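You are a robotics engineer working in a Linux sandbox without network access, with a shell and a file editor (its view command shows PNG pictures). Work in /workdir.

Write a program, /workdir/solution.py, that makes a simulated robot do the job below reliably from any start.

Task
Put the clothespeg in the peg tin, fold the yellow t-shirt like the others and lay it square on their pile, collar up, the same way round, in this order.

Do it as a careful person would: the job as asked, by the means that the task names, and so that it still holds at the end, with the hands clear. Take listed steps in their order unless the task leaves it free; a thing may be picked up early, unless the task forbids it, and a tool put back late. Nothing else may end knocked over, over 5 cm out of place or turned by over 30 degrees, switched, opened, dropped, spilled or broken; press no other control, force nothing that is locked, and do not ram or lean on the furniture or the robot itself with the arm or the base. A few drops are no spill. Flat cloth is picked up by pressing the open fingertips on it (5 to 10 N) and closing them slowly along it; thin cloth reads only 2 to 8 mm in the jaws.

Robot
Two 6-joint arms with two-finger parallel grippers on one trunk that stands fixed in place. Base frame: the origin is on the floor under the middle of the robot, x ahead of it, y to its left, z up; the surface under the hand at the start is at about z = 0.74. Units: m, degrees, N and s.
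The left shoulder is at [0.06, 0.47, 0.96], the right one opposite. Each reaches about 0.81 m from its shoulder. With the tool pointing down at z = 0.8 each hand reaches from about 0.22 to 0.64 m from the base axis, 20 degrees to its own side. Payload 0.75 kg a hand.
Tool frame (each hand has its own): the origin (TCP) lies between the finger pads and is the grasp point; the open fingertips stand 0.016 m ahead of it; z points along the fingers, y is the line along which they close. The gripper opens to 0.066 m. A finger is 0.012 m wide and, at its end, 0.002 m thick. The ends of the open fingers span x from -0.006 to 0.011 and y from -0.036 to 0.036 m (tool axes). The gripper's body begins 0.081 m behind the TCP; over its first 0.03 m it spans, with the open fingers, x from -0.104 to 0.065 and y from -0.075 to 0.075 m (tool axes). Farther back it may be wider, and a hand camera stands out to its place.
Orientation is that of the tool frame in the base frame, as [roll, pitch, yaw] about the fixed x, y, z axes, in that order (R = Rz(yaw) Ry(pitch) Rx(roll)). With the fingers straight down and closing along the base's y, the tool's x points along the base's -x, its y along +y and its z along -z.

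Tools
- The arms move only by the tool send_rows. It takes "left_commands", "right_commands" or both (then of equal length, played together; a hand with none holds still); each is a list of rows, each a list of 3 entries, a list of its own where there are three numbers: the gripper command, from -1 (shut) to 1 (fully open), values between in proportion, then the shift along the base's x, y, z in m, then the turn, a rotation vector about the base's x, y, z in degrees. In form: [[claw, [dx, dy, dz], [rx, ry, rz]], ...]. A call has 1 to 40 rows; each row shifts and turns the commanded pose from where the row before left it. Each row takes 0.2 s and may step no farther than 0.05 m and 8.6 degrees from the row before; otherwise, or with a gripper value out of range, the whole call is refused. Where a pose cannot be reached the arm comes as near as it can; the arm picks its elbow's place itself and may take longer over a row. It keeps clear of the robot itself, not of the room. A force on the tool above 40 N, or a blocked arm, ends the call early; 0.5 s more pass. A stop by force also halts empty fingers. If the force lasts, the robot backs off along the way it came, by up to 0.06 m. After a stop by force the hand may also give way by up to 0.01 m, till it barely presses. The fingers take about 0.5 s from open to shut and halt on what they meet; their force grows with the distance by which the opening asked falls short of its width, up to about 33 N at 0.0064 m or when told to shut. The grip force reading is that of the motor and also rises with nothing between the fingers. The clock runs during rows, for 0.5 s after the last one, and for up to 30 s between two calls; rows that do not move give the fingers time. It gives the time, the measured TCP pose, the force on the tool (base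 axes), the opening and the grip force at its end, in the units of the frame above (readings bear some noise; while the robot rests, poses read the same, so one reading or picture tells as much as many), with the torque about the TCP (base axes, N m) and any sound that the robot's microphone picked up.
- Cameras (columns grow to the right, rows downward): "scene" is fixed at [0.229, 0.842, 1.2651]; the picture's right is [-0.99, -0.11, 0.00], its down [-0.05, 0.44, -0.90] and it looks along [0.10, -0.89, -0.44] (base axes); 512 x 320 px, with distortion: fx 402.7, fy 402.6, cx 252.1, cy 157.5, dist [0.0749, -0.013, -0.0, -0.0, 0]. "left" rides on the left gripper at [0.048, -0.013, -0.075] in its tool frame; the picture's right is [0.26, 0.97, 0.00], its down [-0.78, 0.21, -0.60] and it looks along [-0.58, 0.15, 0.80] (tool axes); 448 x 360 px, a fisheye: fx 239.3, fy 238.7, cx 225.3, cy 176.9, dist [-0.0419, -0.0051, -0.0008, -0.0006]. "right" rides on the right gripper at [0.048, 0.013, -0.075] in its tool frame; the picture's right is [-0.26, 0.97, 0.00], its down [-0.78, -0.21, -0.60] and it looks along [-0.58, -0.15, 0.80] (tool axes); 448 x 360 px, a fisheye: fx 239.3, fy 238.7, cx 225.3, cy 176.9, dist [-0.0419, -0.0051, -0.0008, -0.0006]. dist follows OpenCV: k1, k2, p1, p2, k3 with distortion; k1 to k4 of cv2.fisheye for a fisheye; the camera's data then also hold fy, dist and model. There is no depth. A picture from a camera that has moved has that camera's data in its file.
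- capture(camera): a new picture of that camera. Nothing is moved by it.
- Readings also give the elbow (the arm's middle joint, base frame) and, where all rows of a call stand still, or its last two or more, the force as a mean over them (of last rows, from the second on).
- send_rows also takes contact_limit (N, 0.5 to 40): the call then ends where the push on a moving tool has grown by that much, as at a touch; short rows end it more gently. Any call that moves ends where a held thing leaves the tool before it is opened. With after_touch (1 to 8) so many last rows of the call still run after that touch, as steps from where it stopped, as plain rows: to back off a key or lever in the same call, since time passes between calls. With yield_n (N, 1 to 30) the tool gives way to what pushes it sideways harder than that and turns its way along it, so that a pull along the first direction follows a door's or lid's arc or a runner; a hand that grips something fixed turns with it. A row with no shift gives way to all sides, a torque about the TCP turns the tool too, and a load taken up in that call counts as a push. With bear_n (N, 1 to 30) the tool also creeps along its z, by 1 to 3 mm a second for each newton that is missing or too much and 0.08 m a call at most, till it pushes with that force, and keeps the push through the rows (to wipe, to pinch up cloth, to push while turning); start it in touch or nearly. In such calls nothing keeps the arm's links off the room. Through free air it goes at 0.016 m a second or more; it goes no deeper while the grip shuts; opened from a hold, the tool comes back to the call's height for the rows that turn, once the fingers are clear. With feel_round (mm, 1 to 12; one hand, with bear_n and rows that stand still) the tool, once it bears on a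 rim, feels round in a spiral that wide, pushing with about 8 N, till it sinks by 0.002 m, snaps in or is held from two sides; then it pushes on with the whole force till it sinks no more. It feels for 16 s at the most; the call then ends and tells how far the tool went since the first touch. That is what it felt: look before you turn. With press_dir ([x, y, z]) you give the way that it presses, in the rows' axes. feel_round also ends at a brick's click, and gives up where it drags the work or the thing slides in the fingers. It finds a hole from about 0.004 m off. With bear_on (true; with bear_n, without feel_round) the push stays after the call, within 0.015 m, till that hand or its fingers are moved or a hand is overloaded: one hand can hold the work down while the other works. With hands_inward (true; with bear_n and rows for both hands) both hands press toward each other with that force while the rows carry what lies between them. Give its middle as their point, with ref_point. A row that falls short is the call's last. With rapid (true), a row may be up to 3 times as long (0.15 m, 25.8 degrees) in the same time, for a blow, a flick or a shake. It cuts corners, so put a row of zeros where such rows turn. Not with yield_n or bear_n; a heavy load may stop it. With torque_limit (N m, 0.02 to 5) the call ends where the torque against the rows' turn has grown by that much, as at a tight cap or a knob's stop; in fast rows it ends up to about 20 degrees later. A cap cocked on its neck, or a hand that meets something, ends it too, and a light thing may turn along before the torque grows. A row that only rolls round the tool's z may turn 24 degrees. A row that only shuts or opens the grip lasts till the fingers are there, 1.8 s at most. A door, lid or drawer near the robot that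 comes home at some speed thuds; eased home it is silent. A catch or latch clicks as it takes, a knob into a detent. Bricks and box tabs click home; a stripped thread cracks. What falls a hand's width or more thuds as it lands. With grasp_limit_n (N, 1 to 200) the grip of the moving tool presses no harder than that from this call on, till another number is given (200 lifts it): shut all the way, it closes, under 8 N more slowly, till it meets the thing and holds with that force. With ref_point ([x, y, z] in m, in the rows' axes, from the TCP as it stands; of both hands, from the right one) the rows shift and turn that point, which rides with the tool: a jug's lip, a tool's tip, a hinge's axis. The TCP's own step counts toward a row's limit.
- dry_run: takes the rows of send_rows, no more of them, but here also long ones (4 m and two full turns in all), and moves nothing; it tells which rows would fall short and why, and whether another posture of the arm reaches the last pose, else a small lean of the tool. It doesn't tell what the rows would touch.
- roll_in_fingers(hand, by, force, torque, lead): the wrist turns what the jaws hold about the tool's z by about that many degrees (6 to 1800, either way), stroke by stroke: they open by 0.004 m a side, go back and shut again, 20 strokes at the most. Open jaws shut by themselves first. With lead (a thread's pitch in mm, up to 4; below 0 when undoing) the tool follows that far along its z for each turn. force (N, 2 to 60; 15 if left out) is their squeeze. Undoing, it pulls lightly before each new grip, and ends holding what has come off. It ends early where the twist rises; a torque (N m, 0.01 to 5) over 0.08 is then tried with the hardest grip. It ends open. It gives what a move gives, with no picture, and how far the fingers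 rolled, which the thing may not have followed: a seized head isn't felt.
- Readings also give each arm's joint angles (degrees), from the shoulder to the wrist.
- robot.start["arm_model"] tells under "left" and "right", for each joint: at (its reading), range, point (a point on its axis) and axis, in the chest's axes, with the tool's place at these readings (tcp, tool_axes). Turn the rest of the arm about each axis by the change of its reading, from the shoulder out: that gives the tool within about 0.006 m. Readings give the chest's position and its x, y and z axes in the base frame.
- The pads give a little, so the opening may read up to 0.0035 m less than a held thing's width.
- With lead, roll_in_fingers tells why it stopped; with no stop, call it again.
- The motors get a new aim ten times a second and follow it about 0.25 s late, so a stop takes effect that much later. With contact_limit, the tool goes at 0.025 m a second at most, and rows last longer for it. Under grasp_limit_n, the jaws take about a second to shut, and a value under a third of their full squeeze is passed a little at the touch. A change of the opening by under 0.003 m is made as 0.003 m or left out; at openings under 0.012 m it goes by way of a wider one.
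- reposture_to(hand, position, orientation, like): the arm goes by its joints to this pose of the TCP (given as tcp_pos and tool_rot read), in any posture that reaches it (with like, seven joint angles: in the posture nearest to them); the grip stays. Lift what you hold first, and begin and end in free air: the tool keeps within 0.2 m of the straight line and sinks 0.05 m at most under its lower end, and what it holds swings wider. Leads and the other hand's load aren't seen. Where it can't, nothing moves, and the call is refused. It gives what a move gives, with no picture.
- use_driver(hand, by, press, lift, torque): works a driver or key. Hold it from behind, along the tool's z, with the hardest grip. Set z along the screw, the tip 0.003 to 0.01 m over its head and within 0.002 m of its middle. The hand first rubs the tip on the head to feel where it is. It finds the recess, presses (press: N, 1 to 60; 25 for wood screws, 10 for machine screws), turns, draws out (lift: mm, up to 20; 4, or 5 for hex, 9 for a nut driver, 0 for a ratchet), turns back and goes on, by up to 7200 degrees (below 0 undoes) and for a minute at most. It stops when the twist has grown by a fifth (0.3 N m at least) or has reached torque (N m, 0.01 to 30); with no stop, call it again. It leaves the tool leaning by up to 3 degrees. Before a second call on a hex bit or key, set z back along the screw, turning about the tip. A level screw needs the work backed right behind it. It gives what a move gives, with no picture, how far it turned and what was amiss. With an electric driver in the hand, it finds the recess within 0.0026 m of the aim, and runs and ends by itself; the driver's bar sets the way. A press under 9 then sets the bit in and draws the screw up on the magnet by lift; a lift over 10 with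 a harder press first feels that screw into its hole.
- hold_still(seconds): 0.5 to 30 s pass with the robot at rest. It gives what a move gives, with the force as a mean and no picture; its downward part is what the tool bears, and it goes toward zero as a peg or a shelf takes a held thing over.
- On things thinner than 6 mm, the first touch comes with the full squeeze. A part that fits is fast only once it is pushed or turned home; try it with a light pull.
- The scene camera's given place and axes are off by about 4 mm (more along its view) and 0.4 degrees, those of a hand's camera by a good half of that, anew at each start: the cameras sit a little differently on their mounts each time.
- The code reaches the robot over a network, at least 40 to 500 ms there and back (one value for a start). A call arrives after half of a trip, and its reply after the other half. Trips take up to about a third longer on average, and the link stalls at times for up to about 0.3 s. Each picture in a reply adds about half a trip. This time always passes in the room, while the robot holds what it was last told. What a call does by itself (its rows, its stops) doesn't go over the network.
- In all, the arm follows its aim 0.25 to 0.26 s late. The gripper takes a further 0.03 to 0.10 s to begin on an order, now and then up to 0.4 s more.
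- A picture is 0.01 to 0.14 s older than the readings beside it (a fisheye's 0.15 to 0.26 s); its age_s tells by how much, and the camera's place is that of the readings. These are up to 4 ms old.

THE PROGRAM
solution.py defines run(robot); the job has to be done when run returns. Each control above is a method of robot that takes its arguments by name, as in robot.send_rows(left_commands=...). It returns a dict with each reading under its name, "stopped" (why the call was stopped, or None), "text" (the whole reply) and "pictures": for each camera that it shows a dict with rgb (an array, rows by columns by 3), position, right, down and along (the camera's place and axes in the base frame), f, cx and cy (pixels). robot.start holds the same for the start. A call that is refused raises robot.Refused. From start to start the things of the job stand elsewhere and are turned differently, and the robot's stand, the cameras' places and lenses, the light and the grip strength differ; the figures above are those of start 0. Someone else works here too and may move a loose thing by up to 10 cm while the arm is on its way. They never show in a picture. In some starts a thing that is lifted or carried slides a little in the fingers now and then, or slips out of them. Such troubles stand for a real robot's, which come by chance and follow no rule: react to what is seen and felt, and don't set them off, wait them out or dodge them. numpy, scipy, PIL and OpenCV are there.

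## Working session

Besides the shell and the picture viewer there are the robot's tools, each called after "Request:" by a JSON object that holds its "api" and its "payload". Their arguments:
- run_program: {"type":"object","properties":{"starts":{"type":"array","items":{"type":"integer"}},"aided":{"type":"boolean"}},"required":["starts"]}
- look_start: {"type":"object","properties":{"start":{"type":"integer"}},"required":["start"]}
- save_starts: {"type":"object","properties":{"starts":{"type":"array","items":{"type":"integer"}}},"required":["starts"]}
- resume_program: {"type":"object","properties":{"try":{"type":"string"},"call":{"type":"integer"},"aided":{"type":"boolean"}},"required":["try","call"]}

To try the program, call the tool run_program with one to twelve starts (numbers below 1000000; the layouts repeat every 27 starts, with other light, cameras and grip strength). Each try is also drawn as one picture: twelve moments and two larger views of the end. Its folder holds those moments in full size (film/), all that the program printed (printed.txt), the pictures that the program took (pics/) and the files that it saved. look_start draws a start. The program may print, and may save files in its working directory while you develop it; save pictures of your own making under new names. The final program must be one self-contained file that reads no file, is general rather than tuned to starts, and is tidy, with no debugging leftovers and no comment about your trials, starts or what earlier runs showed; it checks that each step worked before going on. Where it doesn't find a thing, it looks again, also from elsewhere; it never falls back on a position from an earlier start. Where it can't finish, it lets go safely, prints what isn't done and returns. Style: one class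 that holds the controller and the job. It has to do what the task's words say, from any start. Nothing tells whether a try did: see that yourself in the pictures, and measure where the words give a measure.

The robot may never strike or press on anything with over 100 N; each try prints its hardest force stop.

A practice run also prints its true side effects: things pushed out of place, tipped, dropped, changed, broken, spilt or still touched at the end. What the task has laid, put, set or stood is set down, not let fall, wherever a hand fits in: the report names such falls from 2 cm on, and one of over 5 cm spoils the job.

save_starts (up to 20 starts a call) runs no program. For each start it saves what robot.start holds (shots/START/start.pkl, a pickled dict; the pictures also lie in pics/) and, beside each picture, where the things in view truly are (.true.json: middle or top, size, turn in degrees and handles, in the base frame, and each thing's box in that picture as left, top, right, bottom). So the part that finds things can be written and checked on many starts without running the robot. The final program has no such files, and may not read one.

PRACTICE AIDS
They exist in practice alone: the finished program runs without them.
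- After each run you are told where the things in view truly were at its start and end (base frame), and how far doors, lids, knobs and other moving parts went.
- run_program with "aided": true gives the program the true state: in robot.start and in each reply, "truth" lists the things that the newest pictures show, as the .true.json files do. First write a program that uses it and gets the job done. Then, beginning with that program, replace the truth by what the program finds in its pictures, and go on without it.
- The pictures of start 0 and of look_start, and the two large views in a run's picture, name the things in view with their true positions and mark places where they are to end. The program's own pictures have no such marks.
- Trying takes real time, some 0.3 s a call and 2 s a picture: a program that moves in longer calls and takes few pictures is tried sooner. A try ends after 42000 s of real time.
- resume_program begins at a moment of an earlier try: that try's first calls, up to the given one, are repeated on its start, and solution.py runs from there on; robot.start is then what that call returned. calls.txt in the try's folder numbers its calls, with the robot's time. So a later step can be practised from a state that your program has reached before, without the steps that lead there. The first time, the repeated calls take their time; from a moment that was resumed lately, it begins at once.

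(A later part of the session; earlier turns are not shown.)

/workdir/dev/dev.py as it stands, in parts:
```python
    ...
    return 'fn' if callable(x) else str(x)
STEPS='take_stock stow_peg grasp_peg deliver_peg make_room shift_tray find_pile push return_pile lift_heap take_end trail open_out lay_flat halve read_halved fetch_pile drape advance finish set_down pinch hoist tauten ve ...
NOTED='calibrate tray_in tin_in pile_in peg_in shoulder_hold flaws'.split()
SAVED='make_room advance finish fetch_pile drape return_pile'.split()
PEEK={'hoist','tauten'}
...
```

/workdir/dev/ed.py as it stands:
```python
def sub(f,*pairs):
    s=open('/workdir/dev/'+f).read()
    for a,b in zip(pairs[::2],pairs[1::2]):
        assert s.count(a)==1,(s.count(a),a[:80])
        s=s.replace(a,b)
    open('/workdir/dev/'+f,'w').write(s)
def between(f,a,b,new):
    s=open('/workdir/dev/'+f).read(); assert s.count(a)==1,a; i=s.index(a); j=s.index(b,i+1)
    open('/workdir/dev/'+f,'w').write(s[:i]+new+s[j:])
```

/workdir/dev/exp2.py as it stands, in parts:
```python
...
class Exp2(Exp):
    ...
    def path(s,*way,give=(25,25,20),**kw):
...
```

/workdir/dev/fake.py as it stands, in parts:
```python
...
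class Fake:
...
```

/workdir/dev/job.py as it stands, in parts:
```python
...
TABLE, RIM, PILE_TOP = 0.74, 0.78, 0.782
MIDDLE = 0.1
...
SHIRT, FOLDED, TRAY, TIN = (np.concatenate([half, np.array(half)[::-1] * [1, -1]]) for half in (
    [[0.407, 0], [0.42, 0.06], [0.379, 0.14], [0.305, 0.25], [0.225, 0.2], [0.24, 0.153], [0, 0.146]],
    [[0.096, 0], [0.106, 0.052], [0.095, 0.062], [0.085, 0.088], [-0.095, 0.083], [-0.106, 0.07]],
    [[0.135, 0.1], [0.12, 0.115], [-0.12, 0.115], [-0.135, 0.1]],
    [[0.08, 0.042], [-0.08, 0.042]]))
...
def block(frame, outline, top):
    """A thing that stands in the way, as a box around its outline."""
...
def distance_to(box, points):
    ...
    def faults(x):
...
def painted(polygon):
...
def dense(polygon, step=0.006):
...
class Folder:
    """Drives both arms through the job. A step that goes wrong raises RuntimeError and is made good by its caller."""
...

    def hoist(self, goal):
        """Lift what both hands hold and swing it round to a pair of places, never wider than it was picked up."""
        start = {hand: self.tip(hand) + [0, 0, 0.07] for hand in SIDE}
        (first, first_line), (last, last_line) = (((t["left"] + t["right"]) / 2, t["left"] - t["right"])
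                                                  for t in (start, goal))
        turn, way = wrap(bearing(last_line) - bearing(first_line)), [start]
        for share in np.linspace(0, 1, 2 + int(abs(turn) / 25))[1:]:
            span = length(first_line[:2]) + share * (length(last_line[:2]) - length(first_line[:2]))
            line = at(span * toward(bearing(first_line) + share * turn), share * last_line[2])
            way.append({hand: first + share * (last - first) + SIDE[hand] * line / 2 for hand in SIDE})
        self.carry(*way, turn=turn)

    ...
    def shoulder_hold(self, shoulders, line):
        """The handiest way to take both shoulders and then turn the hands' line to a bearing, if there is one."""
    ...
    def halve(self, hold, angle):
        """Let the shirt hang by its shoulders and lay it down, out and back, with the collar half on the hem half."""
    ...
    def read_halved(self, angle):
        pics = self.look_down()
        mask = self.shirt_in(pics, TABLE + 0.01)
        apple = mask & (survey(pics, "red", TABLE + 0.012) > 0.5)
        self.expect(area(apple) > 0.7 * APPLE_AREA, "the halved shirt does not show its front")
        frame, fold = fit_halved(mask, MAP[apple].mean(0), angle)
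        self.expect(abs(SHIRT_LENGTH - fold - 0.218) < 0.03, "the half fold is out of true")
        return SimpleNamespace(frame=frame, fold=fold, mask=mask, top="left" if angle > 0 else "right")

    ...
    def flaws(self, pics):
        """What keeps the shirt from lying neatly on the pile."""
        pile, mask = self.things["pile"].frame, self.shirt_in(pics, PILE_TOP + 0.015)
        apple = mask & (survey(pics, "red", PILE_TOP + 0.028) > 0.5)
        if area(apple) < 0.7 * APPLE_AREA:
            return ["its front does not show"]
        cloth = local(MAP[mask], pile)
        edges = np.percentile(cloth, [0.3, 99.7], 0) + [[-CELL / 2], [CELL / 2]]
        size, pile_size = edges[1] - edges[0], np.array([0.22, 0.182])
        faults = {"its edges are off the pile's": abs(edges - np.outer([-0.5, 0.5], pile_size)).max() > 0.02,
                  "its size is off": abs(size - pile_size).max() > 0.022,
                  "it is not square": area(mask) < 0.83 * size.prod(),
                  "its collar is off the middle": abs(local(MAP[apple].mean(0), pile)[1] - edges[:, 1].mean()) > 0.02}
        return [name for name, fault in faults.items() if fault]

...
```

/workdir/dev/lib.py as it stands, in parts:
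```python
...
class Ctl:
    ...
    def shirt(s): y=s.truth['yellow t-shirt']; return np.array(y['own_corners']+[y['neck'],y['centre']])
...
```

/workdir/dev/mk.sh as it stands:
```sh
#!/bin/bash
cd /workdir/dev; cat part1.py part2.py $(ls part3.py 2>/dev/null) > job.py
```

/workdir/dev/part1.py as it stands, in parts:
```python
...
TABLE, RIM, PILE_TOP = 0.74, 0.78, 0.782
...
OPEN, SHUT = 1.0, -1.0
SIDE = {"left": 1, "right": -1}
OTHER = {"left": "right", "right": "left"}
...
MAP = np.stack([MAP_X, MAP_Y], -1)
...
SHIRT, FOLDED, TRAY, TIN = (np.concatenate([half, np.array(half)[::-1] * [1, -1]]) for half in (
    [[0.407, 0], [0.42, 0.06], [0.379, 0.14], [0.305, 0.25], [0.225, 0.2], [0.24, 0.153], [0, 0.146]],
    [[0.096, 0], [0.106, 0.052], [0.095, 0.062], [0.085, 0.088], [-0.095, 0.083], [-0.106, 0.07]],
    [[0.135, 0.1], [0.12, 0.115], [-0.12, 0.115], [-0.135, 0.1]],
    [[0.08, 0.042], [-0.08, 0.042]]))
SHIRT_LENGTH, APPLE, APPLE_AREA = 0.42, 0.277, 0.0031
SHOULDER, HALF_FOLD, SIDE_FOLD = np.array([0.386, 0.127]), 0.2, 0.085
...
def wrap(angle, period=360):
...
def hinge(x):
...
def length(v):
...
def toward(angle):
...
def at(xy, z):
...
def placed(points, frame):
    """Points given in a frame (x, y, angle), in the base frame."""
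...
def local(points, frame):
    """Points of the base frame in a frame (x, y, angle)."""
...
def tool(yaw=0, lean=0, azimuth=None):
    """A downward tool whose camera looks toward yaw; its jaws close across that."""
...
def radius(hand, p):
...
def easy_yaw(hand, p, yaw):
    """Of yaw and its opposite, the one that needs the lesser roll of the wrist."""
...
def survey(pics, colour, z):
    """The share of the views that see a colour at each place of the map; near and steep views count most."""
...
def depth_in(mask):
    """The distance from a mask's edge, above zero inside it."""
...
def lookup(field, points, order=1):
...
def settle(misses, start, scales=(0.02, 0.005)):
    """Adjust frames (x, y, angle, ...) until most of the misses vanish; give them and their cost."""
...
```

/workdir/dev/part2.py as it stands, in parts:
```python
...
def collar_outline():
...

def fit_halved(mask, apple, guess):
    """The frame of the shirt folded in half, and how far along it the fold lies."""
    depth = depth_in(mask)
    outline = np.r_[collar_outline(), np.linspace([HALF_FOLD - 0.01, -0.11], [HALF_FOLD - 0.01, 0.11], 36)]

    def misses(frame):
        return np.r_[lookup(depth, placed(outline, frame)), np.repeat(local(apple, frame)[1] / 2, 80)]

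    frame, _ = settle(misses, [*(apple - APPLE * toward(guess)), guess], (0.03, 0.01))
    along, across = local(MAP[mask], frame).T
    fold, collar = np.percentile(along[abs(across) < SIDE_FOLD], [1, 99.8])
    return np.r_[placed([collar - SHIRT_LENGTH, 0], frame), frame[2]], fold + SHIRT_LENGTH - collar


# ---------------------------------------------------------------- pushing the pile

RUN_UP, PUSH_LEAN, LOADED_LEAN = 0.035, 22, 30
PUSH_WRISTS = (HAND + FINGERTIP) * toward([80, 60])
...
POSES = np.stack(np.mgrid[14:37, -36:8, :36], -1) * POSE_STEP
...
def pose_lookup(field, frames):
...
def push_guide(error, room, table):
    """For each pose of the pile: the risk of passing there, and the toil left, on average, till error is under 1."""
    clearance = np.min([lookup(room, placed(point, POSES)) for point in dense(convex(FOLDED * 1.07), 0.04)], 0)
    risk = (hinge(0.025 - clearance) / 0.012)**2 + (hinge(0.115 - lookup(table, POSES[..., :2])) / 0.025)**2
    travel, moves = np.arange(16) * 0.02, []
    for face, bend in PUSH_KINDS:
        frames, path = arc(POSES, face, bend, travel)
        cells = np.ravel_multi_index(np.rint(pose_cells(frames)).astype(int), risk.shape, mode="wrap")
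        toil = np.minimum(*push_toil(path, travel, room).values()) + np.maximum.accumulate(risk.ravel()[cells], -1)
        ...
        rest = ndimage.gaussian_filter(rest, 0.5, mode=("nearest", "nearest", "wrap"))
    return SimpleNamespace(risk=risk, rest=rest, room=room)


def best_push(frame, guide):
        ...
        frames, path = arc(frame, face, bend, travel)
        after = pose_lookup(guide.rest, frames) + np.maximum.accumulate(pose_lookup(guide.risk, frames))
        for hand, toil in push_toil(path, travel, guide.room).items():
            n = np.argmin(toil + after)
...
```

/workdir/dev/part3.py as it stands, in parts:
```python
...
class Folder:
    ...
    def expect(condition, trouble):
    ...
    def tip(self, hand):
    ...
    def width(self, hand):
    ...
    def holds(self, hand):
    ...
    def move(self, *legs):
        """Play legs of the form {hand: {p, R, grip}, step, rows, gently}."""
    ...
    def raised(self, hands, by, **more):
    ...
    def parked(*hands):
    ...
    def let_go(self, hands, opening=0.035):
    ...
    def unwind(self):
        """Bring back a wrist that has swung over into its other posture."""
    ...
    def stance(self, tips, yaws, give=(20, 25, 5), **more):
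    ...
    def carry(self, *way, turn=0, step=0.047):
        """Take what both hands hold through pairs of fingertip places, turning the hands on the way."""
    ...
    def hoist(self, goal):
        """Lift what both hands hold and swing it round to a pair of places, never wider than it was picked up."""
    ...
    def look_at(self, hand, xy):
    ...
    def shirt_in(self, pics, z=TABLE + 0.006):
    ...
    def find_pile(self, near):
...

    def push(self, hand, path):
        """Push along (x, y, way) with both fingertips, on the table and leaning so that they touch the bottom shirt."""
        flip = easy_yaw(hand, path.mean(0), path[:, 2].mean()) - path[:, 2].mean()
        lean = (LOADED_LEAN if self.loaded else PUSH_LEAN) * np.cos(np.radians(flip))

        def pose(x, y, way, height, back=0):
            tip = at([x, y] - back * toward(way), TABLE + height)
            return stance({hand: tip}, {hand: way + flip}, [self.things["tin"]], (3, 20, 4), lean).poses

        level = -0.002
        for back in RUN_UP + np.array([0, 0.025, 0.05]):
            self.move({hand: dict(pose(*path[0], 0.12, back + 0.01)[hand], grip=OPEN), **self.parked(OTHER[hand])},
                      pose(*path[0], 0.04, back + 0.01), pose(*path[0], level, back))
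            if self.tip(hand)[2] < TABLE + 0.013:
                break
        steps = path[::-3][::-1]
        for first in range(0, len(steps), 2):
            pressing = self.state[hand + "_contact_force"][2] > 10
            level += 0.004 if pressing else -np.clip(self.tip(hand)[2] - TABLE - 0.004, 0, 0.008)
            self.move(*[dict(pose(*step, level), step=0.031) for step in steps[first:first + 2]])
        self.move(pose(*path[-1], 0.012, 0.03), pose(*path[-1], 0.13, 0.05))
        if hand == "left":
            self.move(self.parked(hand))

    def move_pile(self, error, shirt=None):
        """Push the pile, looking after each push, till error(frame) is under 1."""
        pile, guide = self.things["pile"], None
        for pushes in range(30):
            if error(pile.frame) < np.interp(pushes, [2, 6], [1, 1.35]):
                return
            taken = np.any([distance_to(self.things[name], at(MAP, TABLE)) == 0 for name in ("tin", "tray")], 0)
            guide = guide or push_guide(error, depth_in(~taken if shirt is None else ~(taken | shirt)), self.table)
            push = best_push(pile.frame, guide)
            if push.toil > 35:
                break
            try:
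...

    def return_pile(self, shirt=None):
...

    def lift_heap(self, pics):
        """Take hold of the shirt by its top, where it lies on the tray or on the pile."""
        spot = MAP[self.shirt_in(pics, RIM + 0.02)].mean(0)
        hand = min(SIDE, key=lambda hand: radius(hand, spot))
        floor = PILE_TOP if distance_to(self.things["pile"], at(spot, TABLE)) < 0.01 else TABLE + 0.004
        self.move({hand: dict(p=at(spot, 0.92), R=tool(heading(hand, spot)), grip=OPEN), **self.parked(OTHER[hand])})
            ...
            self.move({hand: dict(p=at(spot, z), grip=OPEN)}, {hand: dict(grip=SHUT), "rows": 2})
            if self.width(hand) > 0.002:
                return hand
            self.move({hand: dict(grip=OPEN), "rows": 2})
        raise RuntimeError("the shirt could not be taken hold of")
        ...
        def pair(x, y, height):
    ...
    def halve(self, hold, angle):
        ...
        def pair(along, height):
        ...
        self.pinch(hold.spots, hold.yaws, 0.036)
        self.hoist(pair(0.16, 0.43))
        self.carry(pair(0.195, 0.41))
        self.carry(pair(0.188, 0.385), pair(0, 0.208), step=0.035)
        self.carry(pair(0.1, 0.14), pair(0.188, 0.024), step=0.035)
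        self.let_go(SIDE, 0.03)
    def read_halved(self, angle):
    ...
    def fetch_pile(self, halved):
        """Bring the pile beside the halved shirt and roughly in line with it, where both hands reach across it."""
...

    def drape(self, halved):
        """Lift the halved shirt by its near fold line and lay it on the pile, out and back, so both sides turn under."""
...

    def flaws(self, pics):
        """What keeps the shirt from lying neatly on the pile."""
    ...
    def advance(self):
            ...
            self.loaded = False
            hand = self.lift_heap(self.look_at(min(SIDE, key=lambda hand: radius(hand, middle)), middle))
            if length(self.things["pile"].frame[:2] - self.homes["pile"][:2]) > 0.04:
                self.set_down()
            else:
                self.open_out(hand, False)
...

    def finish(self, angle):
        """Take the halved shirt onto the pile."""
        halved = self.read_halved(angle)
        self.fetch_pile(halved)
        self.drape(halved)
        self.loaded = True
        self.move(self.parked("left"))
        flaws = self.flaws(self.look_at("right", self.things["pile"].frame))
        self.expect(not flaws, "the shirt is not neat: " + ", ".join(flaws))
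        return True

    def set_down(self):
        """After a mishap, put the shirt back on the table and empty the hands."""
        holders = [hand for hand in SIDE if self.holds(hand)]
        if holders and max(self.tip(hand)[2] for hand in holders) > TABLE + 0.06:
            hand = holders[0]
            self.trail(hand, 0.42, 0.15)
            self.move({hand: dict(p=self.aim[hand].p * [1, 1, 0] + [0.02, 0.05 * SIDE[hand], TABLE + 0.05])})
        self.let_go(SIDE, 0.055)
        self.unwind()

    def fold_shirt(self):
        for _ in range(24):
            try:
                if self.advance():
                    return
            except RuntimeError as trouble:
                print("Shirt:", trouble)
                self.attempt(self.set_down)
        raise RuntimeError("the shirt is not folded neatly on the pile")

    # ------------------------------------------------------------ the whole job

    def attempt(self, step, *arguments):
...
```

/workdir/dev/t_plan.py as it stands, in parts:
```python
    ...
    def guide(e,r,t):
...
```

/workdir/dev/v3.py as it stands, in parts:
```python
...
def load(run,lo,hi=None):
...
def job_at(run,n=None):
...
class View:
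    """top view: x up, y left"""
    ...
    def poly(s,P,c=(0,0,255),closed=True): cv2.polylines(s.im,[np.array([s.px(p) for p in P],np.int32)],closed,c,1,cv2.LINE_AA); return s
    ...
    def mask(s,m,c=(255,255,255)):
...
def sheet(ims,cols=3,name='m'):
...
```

View /workdir/runs/022_start12/film.png

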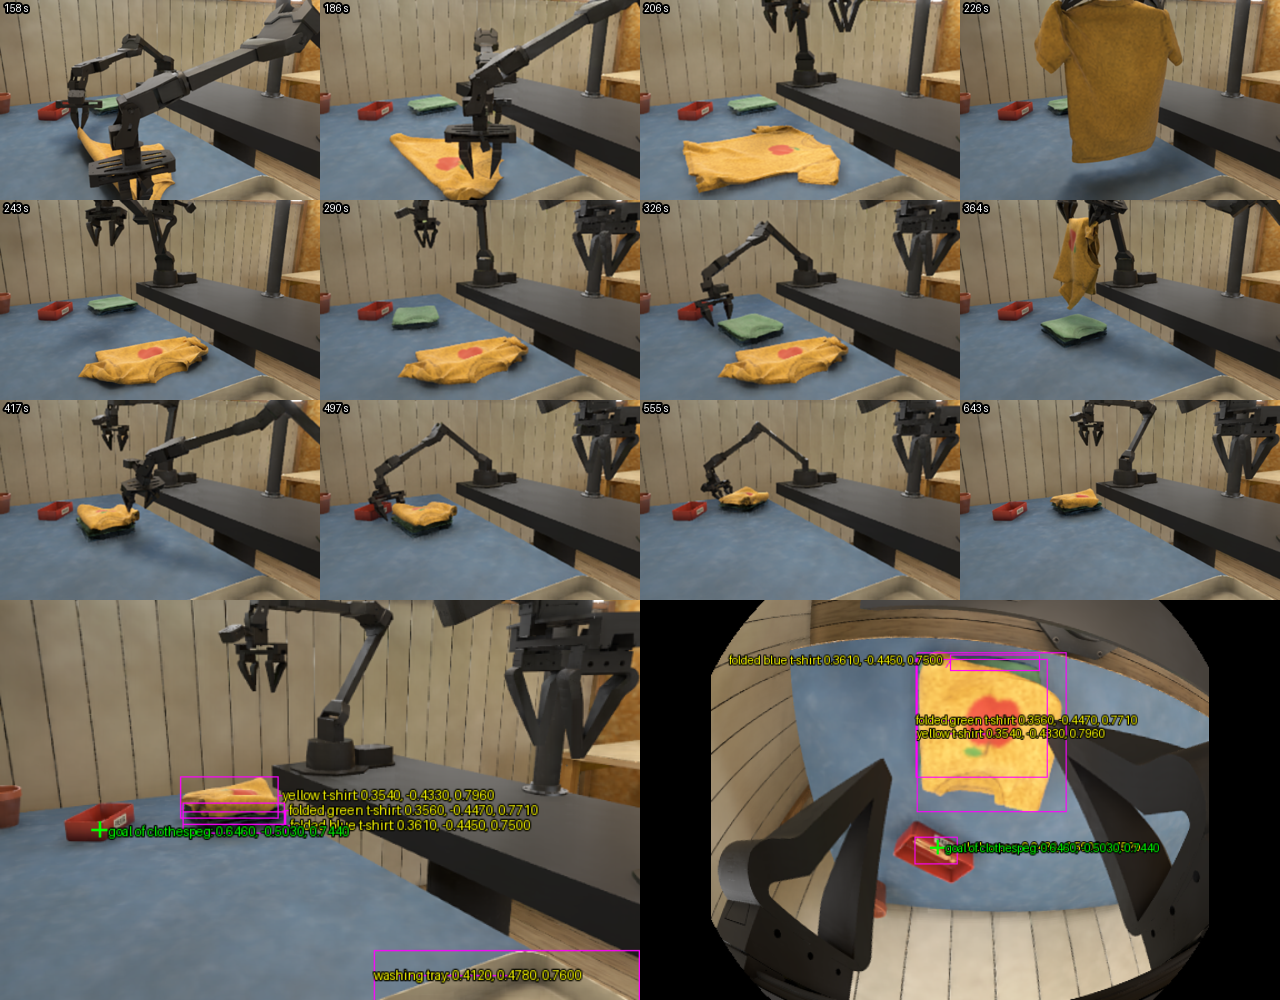

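```bash
cd /workdir/dev; cat > t.py <<'E'
from ed import *
between('part2.py','def fit_halved','\n\n# ---------------------------------------------------------------- pushing','''def fit_halved(mask, apple, guess):
    """The frame of the shirt folded in half, square to its fold, and how far along it that fold lies."""
    depth, collar, fold = depth_in(mask), collar_outline(), np.linspace([0, -0.1], [0, 0.1], 120)

    def misses(x):
        outline = placed(np.r_[collar, fold + [x[3], 0]], x[:3])
        return np.r_[lookup(depth, outline), np.repeat(local(apple, x[:3])[1] / 2, 60)]

    x, _ = settle(misses, [*(apple - APPLE * toward(guess)), guess, HALF_FOLD], (0.03, 0.01))
    return x[:3], x[3]
''')
sub('part2.py','RUN_UP, PUSH_LEAN, LOADED_LEAN = 0.035, 22, 30','RUN_UP, SKIM, PUSH_LEAN, LOADED_LEAN = 0.035, 0.007, 22, 28',
'''    risk = (hinge(0.025 - clearance) / 0.012)**2 + (hinge(0.115 - lookup(table, POSES[..., :2])) / 0.025)**2
''','''    risk = (hinge(0.025 - clearance) / 0.012)**2 + hinge(0.06 - clearance) / 0.06
    risk += (hinge(0.115 - lookup(table, POSES[..., :2])) / 0.025)**2
''',
'''        after = pose_lookup(guide.rest, frames) + np.maximum.accumulate(pose_lookup(guide.risk, frames))
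''','''        after = np.where(guide.error(frames) < 0.8, guide.error(frames) / 2,
                         pose_lookup(guide.rest, frames) + 2.0 * (travel < 0.035))
        after += np.maximum.accumulate(pose_lookup(guide.risk, frames))
''','SimpleNamespace(risk=risk, rest=rest, room=room)','SimpleNamespace(risk=risk, rest=rest, room=room, error=error)')
between('part3.py','    def push(self','    def move_pile','''    def push(self, hand, path):
        """Push along (x, y, way) with both fingertips just over the table, leaning to touch only the bottom shirt."""
        flip = easy_yaw(hand, path.mean(0), path[:, 2].mean()) - path[:, 2].mean()
        lean, trim = (LOADED_LEAN if self.loaded else PUSH_LEAN) * np.cos(np.radians(flip)), np.zeros(3)

        def spot(step, height=SKIM, back=0):
            return at(step[:2] - back * toward(step[2]), TABLE + height)

        def pose(step, *offsets):
            tips, yaws = {hand: spot(step, *offsets) + trim}, {hand: step[2] + flip}
            return stance(tips, yaws, [self.things["tin"]], (3, 20, 4), lean).poses

        for back in RUN_UP + np.array([0, 0.025, 0.05]):
            trim[:] = 0
            self.move({hand: dict(pose(path[0], 0.12, back + 0.01)[hand], grip=OPEN), **self.parked(OTHER[hand])},
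                      pose(path[0], 0.06, back + 0.01), pose(path[0], 0.02, back))
            trim[:] = np.clip(spot(path[0], 0.02, back) - self.tip(hand), -0.014, 0.014)
            if self.tip(hand)[2] < TABLE + 0.037:
                self.move(pose(path[0], SKIM, back))
            if self.tip(hand)[2] < TABLE + 0.015:
                break
        self.expect(self.tip(hand)[2] < TABLE + 0.015, "the fingers do not get down beside the pile")
        trim[2] += 0.005
        for step in [path[0], *path[:0:-4][::-1]]:
            self.move(dict(pose(step), step=0.025))
            miss = spot(step) - self.tip(hand)
            rubbing = hinge(length(miss[:2]) - 0.008) * (miss[2] > 0.002)
            trim[:2] = np.clip(trim[:2] + 0.5 * miss[:2], -0.014, 0.014)
            trim[2] += 0.7 * miss[2] + min(0.5 * rubbing, 0.006)
        self.move(dict(pose(path[-1]), rows=2), pose(path[-1], 0.025, 0.03), pose(path[-1], 0.13, 0.05))
        if hand == "left":
            self.move(self.parked(hand))

''')
sub('part3.py','''        self.hoist(pair(0.16, 0.43))
        self.carry(pair(0.195, 0.41))
        self.carry(pair(0.188, 0.385), pair(0, 0.208), step=0.035)
''','''        self.hoist(pair(0.17, 0.43))
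        self.carry(pair(0.215, 0.402))
        self.carry(pair(0.135, 0.352), pair(0, 0.205), step=0.035)
''')
between('part3.py','    def drape(self','    def flaws','''    def take_halved(self, angle):
        """Pinch all layers of the halved shirt on its near fold line; give where, along the shirt from its middle."""
        for inset in (0.048, 0.062, 0.076):
            halved = self.read_halved(angle)
            along = {hand: SHIRT_LENGTH - inset if hand == halved.top else halved.fold + 0.025 for hand in SIDE}
            spots = {hand: placed([along[hand], SIDE[halved.top] * SIDE_FOLD], halved.frame) for hand in SIDE}
            yaws = dict.fromkeys(SIDE, wrap(halved.frame[2] + 90, 180) - 90)
            if self.attempt(self.pinch, spots, yaws, 0.06, TABLE + 0.002, 0.01) and self.width(halved.top) > 0.0034:
                self.hoist({hand: at(spots[hand] + [0.04, 0.003 * SIDE[hand]], PILE_TOP + 0.35) for hand in SIDE})
                return {hand: along[hand] - (halved.fold + SHIRT_LENGTH) / 2 for hand in SIDE}
            self.move(self.raised(SIDE, -0.03))
            self.let_go(SIDE, 0.06)
        raise RuntimeError("the halved shirt's layers could not all be pinched")

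    def drape(self, along, far):
        """Lay the hanging halved shirt on the pile, out and back, so that both of its sides turn under."""
        def line(ahead, height):
            return {hand: at(placed([along[hand] - 0.005 * far * SIDE[hand], far * ahead], self.things["pile"].frame),
                             PILE_TOP + height) for hand in SIDE}

        self.hoist(line(-0.07, 0.355))
        self.carry(line(-0.06, 0.315), line(0.09, 0.168), step=0.035)
        self.carry(line(0.005, 0.112), line(-0.063, 0.026), step=0.035)
        self.let_go(SIDE, 0.03)

''')
between('part3.py','    def finish(self','    def fold_shirt','''    def finish(self, angle):
        """Take the halved shirt onto the pile, and the pile back to its place."""
        self.fetch_pile(self.read_halved(angle))
        self.drape(self.take_halved(angle), -np.sign(angle))
        self.loaded = True
        self.move(self.parked("left"))
        self.verify()
        self.return_pile()
        self.verify()
        return True

    def verify(self):
        flaws = self.flaws(self.find_pile(self.things["pile"].frame))
        self.expect(not flaws, "the shirt is not neat: " + ", ".join(flaws))

    def lay_aside(self, hand):
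        """Lower the shirt from one hand onto the free middle of the table."""
        x, k = max(0.44, self.edge + 0.14), SIDE[hand]
        self.move({**self.raised([hand], 0.2), OTHER[hand]: dict(grip=OPEN)},
                  {hand: dict(p=[x, 0.12 - 0.03 * k, TABLE + 0.44], R=tool(-70 * k)), **self.parked(OTHER[hand])},
                  {hand: dict(p=[x, 0.13 + 0.05 * k, TABLE + 0.06])})
        self.let_go([hand], 0.055)

    def set_down(self):
        """After a mishap, put the shirt back on the table and empty the hands."""
        holders = [hand for hand in SIDE if self.holds(hand) and self.tip(hand)[2] > TABLE + 0.06]
        if holders:
            self.lay_aside(holders[0])
        self.let_go(SIDE, 0.055)
        self.unwind()

''')
sub('part3.py','''            hand = self.lift_heap(self.look_at(min(SIDE, key=lambda hand: radius(hand, middle)), middle))
            if length(self.things["pile"].frame[:2] - self.homes["pile"][:2]) > 0.04:
                self.set_down()
''','''            hand = "left" if radius("left", middle) < max(0.69, radius("right", middle)) else "right"
            self.lift_heap(hand, self.look_at(hand, middle))
            if length(self.things["pile"].frame[:2] - self.homes["pile"][:2]) > 0.04:
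                self.lay_aside(hand)
''','def lift_heap(self, pics):','def lift_heap(self, hand, pics):','''        hand = min(SIDE, key=lambda hand: radius(hand, spot))
        floor =''','''        floor =''','''            if self.width(hand) > 0.002:
                return hand
''','''            if self.width(hand) > 0.002:
                return
''')
sub('dev.py',"fetch_pile drape advance","fetch_pile take_halved lay_aside drape advance","SAVED='make_room advance finish fetch_pile drape return_pile'","SAVED='make_room advance finish fetch_pile take_halved drape return_pile'")
E
python3 t.py && ./mk.sh && cat > t.py <<'E'
from v3 import *
P=load('022_start12',127,132); J=job_at('022_start12',132)
m=J.shirt_in(P,TABLE+0.01); apple=m&(survey(P,'red',TABLE+0.012)>0.5)
fr,fold=fit_halved(m,MAP[apple].mean(0),90); print(fr,fold,MAP[apple].mean(0), placed([[0.42,0],[fold,0]],fr))
V=View(P,z=TABLE+0.01,xr=(0.18,0.72),yr=(-0.08,0.3),res=0.001).mask(m).poly(placed(SHIRT,fr)).poly(placed([[fold,-.085],[fold,.085],[.42,.085],[.42,-.085]],fr),(255,0,0))
sheet([V],1)
E
python3 t.py
```

```text
[ 0.42714072 -0.19734448 87.15335768] 0.21904232322072253 [0.43930526 0.0908    ] [[0.44799912 0.22213726]
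 [0.43801899 0.02142755]]
```

View /workdir/dev/out/m.png

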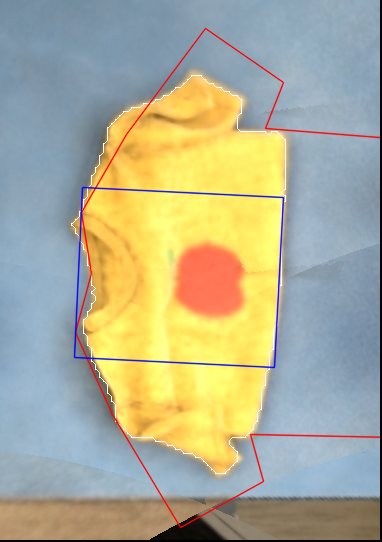

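```bash
cd /workdir/dev; cat > t.py <<'E'
from ed import *
sub('part3.py','''        self.carry(pair(0.135, 0.352), pair(0, 0.205), step=0.035)
        self.carry(pair(0.1, 0.14), pair(0.188, 0.024), step=0.035)
''','''        self.lower(pair(0.135, 0.352), pair(0.01, 0.238), pair(-0.009, 0.22))
        self.carry(pair(0.1, 0.145), pair(0.197, 0.024), step=0.035)
''','''        self.carry(line(-0.06, 0.315), line(0.09, 0.168), step=0.035)
''','''        self.lower(line(-0.06, 0.315), line(0.07, 0.186), line(0.09, 0.164))
''','''    def hoist(self, goal):''','''    def lower(self, *way):
        """Carry down a way, and make up on its last leg for the hands' sag."""
        self.carry(*way[:-1], step=0.035)
        sag = {hand: np.clip(way[-2][hand] - self.tip(hand), -0.015, 0.015) * [0, 0, 1] for hand in SIDE}
        self.carry({hand: way[-1][hand] + sag[hand] for hand in SIDE})

    def hoist(self, goal):''','(0.048, 0.062, 0.076)','(0.058, 0.072, 0.086)','fold - 0.218) < 0.03','fold - 0.218) < 0.025','np.array([0.22, 0.182])','np.array([0.223, 0.185])')
E
python3 t.py && ./mk.sh && cat > t_push.py <<'E'
from fake import *
import glob,time,collections
def layout(k):
    T={}
    for f in glob.glob(f'/workdir/shots/{k}/pics/*.true.json'):
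        for t in json.load(open(f))['things']: T[t['name']]=t
    return T
L={3:((.466,-.482,3),(.711,-.341,-73),.324),26:((.377,-.443,5),(.607,-.356,-82),.224)}
def lay(k):
    if k in L: return L[k]
    T=layout(k); g,t=T['folded green t-shirt'],T['wash tin']
    return (*g['centre'][:2],g['yaw']+90),(*t['top'][:2],t['yaw']),{8:.372,12:.212,2:.24,5:.22,7:.26,6:.264}.get(k,.275)
def make(k):
    pile,tin,E=lay(k); r=Fake(k); J=Folder(r)
    J.things={'pile':block(pile,FOLDED,PILE_TOP),'tin':block(tin,TIN,RIM+0.005),'tray':block([0.45,0.535,0],TRAY,RIM)}
    J.table=depth_in(painted(np.array([[E,-0.76],[0.95,-0.76],[0.95,0.63],[E,0.63]]))); J.edge=E
    J.homes={'pile':J.things['pile'].frame.copy()}; r.things=[J.things['tin'],J.things['tray']]
    def find(near): J.things['pile'].frame=near; print('.',end='')
    J.find_pile=find
    J.move(J.parked(*SIDE)); r.notes=[]
    return J,r
def halved_at(E,ang):
    fold=0.2; o=np.array([max(0.45,E+0.15),MIDDLE-0.012])+(0.012-0.088-fold)*toward(ang); fr=np.r_[o,ang]
    sh=painted(placed(SHIRT,fr))&(local(MAP,fr)[...,0]>fold)
    return SimpleNamespace(frame=fr,fold=fold,mask=sh,top='left' if ang>0 else 'right')
import job
_st=job.stance; faults=[]
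def st(*a,**k):
    r=_st(*a,**k); faults.append((r.fault,r.effort)); return r
job.stance=st
def notes(r,what):
    print('   fault/effort',np.max(faults+[(0,0)],0).round(4),end=''); faults.clear()
    print('  ',what,'t=%.0f'%(r.rows*0.2),dict(collections.Counter(' '.join(n.split()[:-1]) for n in r.notes)),sorted(set(r.notes))[:3]); r.notes=[]; r.rows=0
if __name__=='__main__':
  for k in map(int,sys.argv[1:]):
    for ang in (90,-90):
        J,r=make(k); print(k,ang,J.homes['pile'],J.things['tin'].frame,J.edge)
        halved=halved_at(J.edge,ang); J.read_halved=lambda a:halved
        t=time.time(); near=max(0.345,J.edge+0.06); sh=SimpleNamespace(spots=np.array([[near,0.05-0.127],[near,0.05+0.127]]))
        try:
            hold=J.shoulder_hold(sh,0); J.halve(hold,ang); notes(r,'halve'); J.move(J.parked(*SIDE)); r.notes=[]
            J.fetch_pile(halved); notes(r,'fetch %s'%J.things['pile'].frame.round(2)); r.things.append(J.things['pile']); J.drape(J.take_halved(ang),-np.sign(ang)); notes(r,'drape'); r.things.pop(); J.loaded=True; J.move(J.parked('left')); J.return_pile(); notes(r,'back')
        except RuntimeError as e: print('   FAIL',e)
        print('   cpu %.0f'%(time.time()-t),flush=True)
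E
(timeout 550 python3 t_push.py 12 8 > out/a.txt 2>&1 &  timeout 550 python3 t_push.py 3 0 > out/b.txt 2>&1; wait); cat out/a.txt out/b.txt
```

```text
12 90 [ 0.372 -0.459  3.   ] [   0.624   -0.492 -127.   ] 0.212
   fault/effort [1.0000e-04 3.7222e+00]   halve t=20 {} []
...   fault/effort [0.     0.3719]   fetch [  0.46  -0.15 117.59] t=39 {} []
   fault/effort [1.0000e-04 2.3906e+00]   drape t=19 {} []
.......   fault/effort [1.000e-04 9.627e-01]   back t=73 {} []
   cpu 23
12 -90 [ 0.372 -0.459  3.   ] [   0.624   -0.492 -127.   ] 0.212
   fault/effort [1.0000e-04 3.4641e+00]   halve t=19 {} []
.....   fault/effort [1.000e-04 4.206e-01]   fetch [  0.4   -0.2  -71.48] t=49 {} []
   fault/effort [1.0000e-04 2.2066e+00]   drape t=16 {} []
..   fault/effort [1.000e-04 1.053e+00]   back t=27 {} []
   cpu 23
8 90 [ 0.512 -0.324 -1.   ] [  0.742  -0.307 -69.   ] 0.372
   fault/effort [0.0048 4.469 ]   halve t=21 {} []
...   fault/effort [0.     0.7036]   fetch [  0.48  -0.14 117.89] t=38 {} []
   fault/effort [1.000e-04 3.125e+00]   drape t=19 {} []
..........   fault/effort [1.0000e-04 1.0613e+00]   back t=87 {} []
   cpu 25
8 -90 [ 0.512 -0.324 -1.   ] [  0.742  -0.307 -69.   ] 0.372
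   fault/effort [0.0135 5.334 ]   halve t=21 {'left q5': 2} ['left q5 6']
.....   fault/effort [1.000e-04 6.902e-01]   fetch [  0.42  -0.21 -65.46] t=47 {} []
   fault/effort [1.0000e-04 2.9288e+00]   drape t=16 {} []
....   fault/effort [1.0000e-04 1.0927e+00]   back t=34 {} []
   cpu 23
3 90 [ 0.466 -0.482  3.   ] [  0.711  -0.341 -73.   ] 0.324
   fault/effort [2.0000e-04 3.9424e+00]   halve t=20 {} []
....   fault/effort [0.     0.0855]   fetch [  0.45  -0.17 120.46] t=42 {} []
   fault/effort [1.0000e-04 2.6246e+00]   drape t=19 {} []
...   fault/effort [1.000e-04 9.792e-01]   back t=36 {} []
   cpu 21
3 -90 [ 0.466 -0.482  3.   ] [  0.711  -0.341 -73.   ] 0.324
   fault/effort [5.0000e-04 3.8497e+00]   halve t=19 {} []
......   fault/effort [1.000e-04 8.202e-01]   fetch [  0.42  -0.19 -71.48] t=56 {} []
   fault/effort [1.0000e-04 2.4288e+00]   drape t=16 {} []
....   fault/effort [0.     0.5141]   back t=46 {} []
   cpu 23
Traceback (most recent call last):
  File "/workdir/dev/t_push.py", line 37, in <module>
    J,r=make(k); print(k,ang,J.homes['pile'],J.things['tin'].frame,J.edge)
        ~~~~^^^
  File "/workdir/dev/t_push.py", line 14, in make
    pile,tin,E=lay(k); r=Fake(k); J=Folder(r)
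               ~~~^^^
  File "/workdir/dev/t_push.py", line 11, in lay
    T=layout(k); g,t=T['folded green t-shirt'],T['wash tin']
                                               ~^^^^^^^^^^^^
KeyError: 'wash tin'
```

```bash
cd /workdir/dev; python3 - <<'E'
from ed import *
sub('t_push.py',"T['wash tin']","T.get('wash tin',T.get('peg tin'))","(*t['top'][:2],t['yaw'])","(*t.get('top',t.get('centre'))[:2],t['yaw'])")
E
cat > t_plan.py <<'E'
from t_push import *
import job
job.stance=_st
rng=np.random.default_rng(0)
verbose='-v' in sys.argv
for k in [int(a) for a in sys.argv[1:] if a[0]!='-']:
  for ang in (90,-90):
    J,r=make(k); pile=J.homes['pile'].copy(); halved=halved_at(J.edge,ang)
    cache={}; pg=job.push_guide
    def guide(e,r,t,*a):
        key=e.__name__
        if key not in cache: t0=time.time(); cache[key]=pg(e,r,t,*a); cache['t']=time.time()-t0
        return cache[key]
    job.push_guide=guide; log=[]; clear=[]
    def push(h,p):
        log.append(h[0]); J.travel=len(p)*0.01
        if verbose and rep==0: print('   ',h,p[0].round(2),p[-1].round(2),end=' -> ')
    J.push=push
    def find(near):
        f=J.things['pile'].frame=near+rng.normal(size=3)*[0.006,0.006,2.5]*(0.6+4*J.travel); clear.append(distance_to(J.things['tin'],at(placed(dense(FOLDED*1.07),f),TABLE)).min())
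        if verbose and rep==0: print(f.round(2))
    J.find_pile=find; res=[]; ends=[]
    for rep in range(20):
        J.things['pile'].frame=np.array(pile); r=[]
        for step in (lambda:J.fetch_pile(halved),J.return_pile):
            log.clear()
            try: step(); r+=[len(log),log.count('l')]
            except RuntimeError: r+=[99,0]
            if len(r)==2: ends.append(J.things['pile'].frame*[1,1,0]+[0,0,wrap(J.things['pile'].frame[2])])
            if verbose and rep==0: print('  --')
        res.append(r)
    res=np.array(res); job.push_guide=pg
    print(k,ang,'fetch med %d max %d | back med %d max %d fails %d left %.1f | at'%(np.median(res[:,0]),res[:,0].max(),np.median(res[:,2]),res[:,2].max(),(res[:,2]==99).sum(),res[:,3].mean()),np.mean(ends,0).round(2),'tin gap p5 %.3f'%np.percentile(clear,5),'guide %.1f s'%cache['t'],flush=True)
E
(timeout 550 python3 t_plan.py -v 12 8 > out/a.txt 2>&1 &  timeout 550 python3 t_plan.py 3 0 26 > out/b.txt 2>&1; wait); cat out/a.txt out/b.txt
```

```text
Traceback (most recent call last):
  File "/workdir/dev/t_plan.py", line 3, in <module>
    job.stance=_st
               ^^^
NameError: name '_st' is not defined. Did you mean: 'st'?
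Traceback (most recent call last):
  File "/workdir/dev/t_plan.py", line 3, in <module>
    job.stance=_st
               ^^^
NameError: name '_st' is not defined. Did you mean: 'st'?
```

```bash
cd /workdir/dev; sed -i '/^job.stance=_st/d' t_plan.py; (timeout 550 python3 t_plan.py -v 12 8 > out/a.txt 2>&1 &  timeout 550 python3 t_plan.py 3 0 26 > out/b.txt 2>&1; wait); cat out/a.txt out/b.txt
```

```text
    right [ 0.38 -0.55 93.  ] [ 0.36 -0.27 93.  ] -> [ 0.36 -0.18  5.82]
    right [ 3.0000e-01 -1.0000e-01  2.7582e+02] [  0.36  -0.34 333.11] -> [ 0.47 -0.34 64.42]
    right [ 0.45 -0.46 64.42] [  0.55  -0.23 121.71] -> [  0.47  -0.14 119.18]
  --
    right [  0.49  -0.26 119.18] [ 3.800e-01 -5.000e-02  6.475e+01] -> [4.500e-01 3.000e-02 6.489e+01]
    left [4.8000e-01 1.5000e-01 2.4489e+02] [ 3.80e-01 -1.30e-01  2.85e+02] -> [ 0.4  -0.24 99.52]
    right [ 4.2000e-01 -1.2000e-01  2.7952e+02] [  0.47  -0.3  239.41] -> [ 0.37 -0.38 58.46]
    right [ 3.2000e-01 -2.9000e-01  3.2846e+02] [ 3.70e-01 -3.10e-01  3.17e+02] -> [ 0.41 -0.4  46.74]
    right [  0.44  -0.5  136.74] [  0.35  -0.44 113.83] -> [ 0.37 -0.34 24.67]
    right [ 3.8000e-01 -2.4000e-01  2.9467e+02] [  0.45  -0.38 260.29] -> [  0.39  -0.46 -11.79]
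  --
12 90 fetch med 3 max 5 | back med 5 max 7 fails 0 left 0.5 | at [  0.45  -0.15 117.05] tin gap p5 0.049 guide 9.0 s
    right [  0.42  -0.37 273.  ] [  0.44  -0.47 250.08] -> [  0.35  -0.54 -18.32]
    right [ 0.32 -0.62 71.68] [ 0.41 -0.37 71.68] -> [  0.42  -0.28 -12.76]
    right [  0.32  -0.21 -12.76] [  0.4   -0.21 -29.95] -> [  0.48  -0.31 -31.55]
    right [  0.55  -0.4  148.45] [  0.41  -0.34 114.07] -> [  0.41  -0.22 -65.96]
  --
    right [  0.34  -0.12 -65.96] [  0.37  -0.23 -51.63] -> [  0.46  -0.3  -53.48]
    right [  0.56  -0.37 126.52] [  0.54  -0.29 143.71] -> [  0.42  -0.26 -37.48]
    right [ 4.3000e-01 -1.5000e-01  2.3252e+02] [  0.33  -0.27 266.89] -> [ 0.38 -0.36 -5.82]
    right [  0.36  -0.27 264.18] [  0.34  -0.36 277.07] -> [ 0.39 -0.44  2.79]
    right [ 0.42 -0.53 92.79] [ 0.42 -0.47 99.95] -> [ 0.38 -0.39  8.36]
    right [  0.4   -0.29 278.36] [  0.42  -0.37 268.33] -> [ 0.38 -0.46  0.03]
  --
12 -90 fetch med 5 max 9 | back med 3 max 6 fails 0 left 0.0 | at [  0.4   -0.21 -65.47] tin gap p5 0.049 guide 10.7 s
    right [ 4.90e-01 -2.30e-01  2.69e+02] [  0.48  -0.37 287.62] -> [ 0.53 -0.45 14.26]
    right [  0.6   -0.53 104.26] [  0.57  -0.38 138.64] -> [ 0.47 -0.36 46.18]
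    right [  0.37  -0.33 316.18] [  0.4   -0.37 327.64] -> [ 0.49 -0.38 57.52]
    right [ 0.46 -0.5  57.52] [  0.58  -0.23 126.27] -> [  0.48  -0.16 126.61]
  --
    right [ 4.2000e-01 -6.0000e-02  3.0661e+02] [  0.59  -0.33 263.64] -> [ 0.56 -0.42 87.  ]
    right [  0.59  -0.3  267.  ] [  0.57  -0.56 232.63] -> [ 0.47 -0.66 52.25]
    right [ 0.43 -0.78 52.25] [ 0.47 -0.75 63.71] -> [ 0.49 -0.64 64.25]
    right [ 0.46 -0.75 64.25] [  0.56  -0.45 107.22] -> [  0.5   -0.34 105.73]
    right [ 5.1000e-01 -2.2000e-01  2.8573e+02] [  0.57  -0.42 239.89] -> [ 0.49 -0.51 58.49]
    right [ 0.39 -0.58 58.49] [ 0.42 -0.48 35.57] -> [ 0.54 -0.46 40.09]
    right [  0.56  -0.56 130.09] [ 0.44 -0.41 87.11] -> [ 0.49 -0.31 -4.95]
  --
8 90 fetch med 5 max 9 | back med 6 max 12 fails 0 left 0.8 | at [  0.48  -0.15 119.13] tin gap p5 0.053 guide 9.6 s
    right [ 5.40e-01 -2.30e-01  2.69e+02] [  0.54  -0.4  247.51] -> [  0.48  -0.48 -27.45]
    right [ 0.39 -0.54 62.55] [ 0.43 -0.44 39.63] -> [  0.53  -0.41 -52.47]
    right [  0.57  -0.53 127.53] [ 0.47 -0.44 98.88] -> [  0.49  -0.33 -86.04]
    right [ 0.52 -0.44 93.96] [  0.52  -0.28 115.44] -> [  0.45  -0.18 -65.25]
  --
    right [ 4.200e-01 -6.000e-02 -6.525e+01] [  0.5   -0.21 -86.74] -> [  0.48  -0.32 -82.51]
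    right [  0.42  -0.22 -82.51] [  0.42  -0.36 -50.99] -> [  0.53  -0.42 -53.12]
    right [  0.59  -0.52 126.88] [  0.55  -0.49 119.71] -> [  0.5   -0.39 -60.47]
    right [  0.41  -0.31 -60.47] [  0.41  -0.36 -49.01] -> [  0.52  -0.42 -49.54]
    right [  0.56  -0.32 220.46] [  0.49  -0.36 237.65] -> [  0.47  -0.47 -32.03]
    right [ 0.47 -0.57 57.97] [  0.57  -0.41 100.95] -> [ 0.49 -0.32  6.42]
  --
8 -90 fetch med 5 max 7 | back med 5 max 9 fails 0 left 0.1 | at [  0.44  -0.2  -60.47] tin gap p5 0.053 guide 9.7 s
3 90 fetch med 4 max 5 | back med 4 max 9 fails 0 left 0.0 | at [  0.44  -0.17 122.2 ] tin gap p5 0.068 guide 9.7 s
3 -90 fetch med 3 max 6 | back med 3 max 5 fails 0 left 0.0 | at [  0.41  -0.2  -62.71] tin gap p5 0.041 guide 10.3 s
Traceback (most recent call last):
  File "/workdir/dev/t_plan.py", line 7, in <module>
    J,r=make(k); pile=J.homes['pile'].copy(); halved=halved_at(J.edge,ang)
        ~~~~^^^
  File "/workdir/dev/t_push.py", line 14, in make
    pile,tin,E=lay(k); r=Fake(k); J=Folder(r)
               ~~~^^^
  File "/workdir/dev/t_push.py", line 12, in lay
    return (*g['centre'][:2],g['yaw']+90),(*t.get('top',t.get('centre'))[:2],t['yaw']),{8:.372,12:.212,2:.24,5:.22,7:.26,6:.264}.get(k,.275)
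                                            ^^^^^
AttributeError: 'NoneType' object has no attribute 'get'
```

```bash
cd /workdir/dev; python3 - <<'E'
from t_push import *
for k in range(27):
    T=layout(k)
    print(k,{n.split()[-1] if 'shirt' not in n else n.split()[-2]:(t.get('centre') or t.get('top'))[:2] for n,t in T.items() if n not in('folded blue t-shirt','yellow t-shirt')})
E
grep -h "pot\|spool" ../runs/*/printed.txt | head -5; python3 - <<'E'
import pickle,glob
for r in sorted(glob.glob('/workdir/runs/01[789]*')):
    f=sorted(glob.glob(r+'/cap*.pkl'))
    if f:
        T=pickle.load(open(f[-1],'rb'))['truth']; print(r[14:],{n:(t.get('centre') or t.get('top')) for n,t in T.items() if 'shirt' not in n and 'peg' not in n and 'tray' not in n})
E
```

```text
0 {'clothespeg': [0.305, 0.135], 'tray': [0.439, 0.35], 'green': [0.425, -0.335]}
1 {'clothespeg': [0.393, 0.107], 'tin': [0.726, -0.403], 'tray': [0.492, 0.328], 'green': [0.457, -0.416]}
2 {'clothespeg': [0.415, 0.252], 'tin': [0.646, -0.209], 'green': [0.38, -0.284], 'tray': [0.413, 0.515]}
3 {'clothespeg': [0.438, 0.059], 'tin': [0.711, -0.341], 'tray': [0.551, 0.279]}
4 {'clothespeg': [0.457, 0.054], 'tin': [0.647, -0.363], 'tray': [0.477, 0.311]}
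5 {'clothespeg': [0.481, 0.144], 'tin': [0.685, -0.383], 'tray': [0.399, 0.315], 'green': [0.427, -0.371]}
6 {'clothespeg': [0.36, 0.199], 'tin': [0.694, -0.212], 'tray': [0.467, 0.412], 'green': [0.428, -0.255]}
7 {'clothespeg': [0.403, 0.127], 'tin': [0.638, -0.36], 'tray': [0.463, 0.339], 'green': [0.414, -0.426]}
8 {'clothespeg': [0.511, 0.195], 'tin': [0.742, -0.307], 'tray': [0.573, 0.426], 'green': [0.512, -0.324]}
9 {'clothespeg': [0.319, -0.022], 'tray': [0.428, 0.248]}
10 {'clothespeg': [0.457, 0.04], 'tin': [0.733, -0.38], 'green': [0.478, -0.308], 'tray': [0.435, 0.334]}
11 {'clothespeg': [0.442, 0.042], 'tin': [0.716, -0.427], 'tray': [0.542, 0.292]}
12 {'clothespeg': [0.294, 0.069], 'tin': [0.624, -0.492], 'tray': [0.414, 0.302], 'green': [0.372, -0.459]}
13 {'clothespeg': [0.33, 0.165], 'tin': [0.646, -0.266], 'tray': [0.429, 0.394]}
14 {'clothespeg': [0.448, 0.078], 'tin': [0.658, -0.422], 'tray': [0.399, 0.281]}
15 {'clothespeg': [0.357, 0.058], 'tin': [0.686, -0.396], 'tray': [0.479, 0.326], 'green': [0.434, -0.314]}
16 {'clothespeg': [0.345, 0.0], 'tray': [0.445, 0.28], 'green': [0.408, -0.451]}
17 {'clothespeg': [0.49, 0.195], 'green': [0.411, -0.273], 'tray': [0.436, 0.436]}
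18 {'clothespeg': [0.396, 0.183], 'tray': [0.402, 0.406], 'green': [0.391, -0.338]}
19 {'clothespeg': [0.391, 0.093], 'tray': [0.461, 0.321], 'green': [0.432, -0.345]}
20 {'clothespeg': [0.395, 0.168], 'tin': [0.7, -0.209], 'tray': [0.481, 0.431], 'green': [0.439, -0.242]}
21 {'clothespeg': [0.498, 0.077], 'tin': [0.675, -0.385], 'tray': [0.449, 0.366], 'green': [0.424, -0.405]}
22 {'clothespeg': [0.49, 0.171], 'tray': [0.446, 0.367], 'green': [0.412, -0.233]}
23 {'clothespeg': [0.397, 0.086], 'tray': [0.466, 0.317], 'green': [0.423, -0.44]}
24 {'clothespeg': [0.345, -0.035], 'tin': [0.697, -0.439], 'tray': [0.412, 0.201]}
25 {'clothespeg': [0.408, 0.181], 'tray': [0.405, 0.38], 'green': [0.457, -0.338]}
26 {'clothespeg': [0.301, 0.051], 'tray': [0.428, 0.31]}
    s.pinch(spots,yaws,opening)
017_start20 {'wash tin': [0.695, -0.209, 0.744], 'clay pot': [0.89, -0.52, 0.782], 'twine spool': [0.9, 0.6, 0.776]}
017_start3 {'wash tin': [0.713, -0.342, 0.744], 'clay pot': [0.94, -0.67, 0.782], 'twine spool': [0.95, 0.45, 0.776]}
017_start5 {'wash tin': [0.685, -0.383, 0.744], 'clay pot': [0.84, -0.67, 0.782], 'twine spool': [0.85, 0.45, 0.776]}
018_start12 {'wash tin': [0.624, -0.492, 0.744], 'clay pot': [0.84, -0.67, 0.782]}
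018_start20 {'wash tin': [0.689, -0.214, 0.744], 'clay pot': [0.89, -0.52, 0.782]}
018_start26 {'wash tin': [0.607, -0.356, 0.744]}
018_start3 {'wash tin': [0.704, -0.343, 0.744], 'clay pot': [0.94, -0.67, 0.782]}
018_start7 {'wash tin': [0.666, -0.361, 0.744], 'clay pot': [0.89, -0.62, 0.782]}
018_start8 {'wash tin': [0.734, -0.307, 0.744], 'clay pot': [0.99, -0.52, 0.782]}
019_start0 {'wash tin': [0.682, -0.305, 0.744], 'clay pot': [0.84, -0.57, 0.782], 'twine spool': [0.85, 0.55, 0.776]}
019_start12 {'wash tin': [0.624, -0.492, 0.744], 'clay pot': [0.84, -0.67, 0.782], 'twine spool': [0.85, 0.45, 0.776]}
019_start21 {'wash tin': [0.675, -0.385, 0.744], 'clay pot': [0.89, -0.62, 0.782], 'twine spool': [0.9, 0.5, 0.776]}
```

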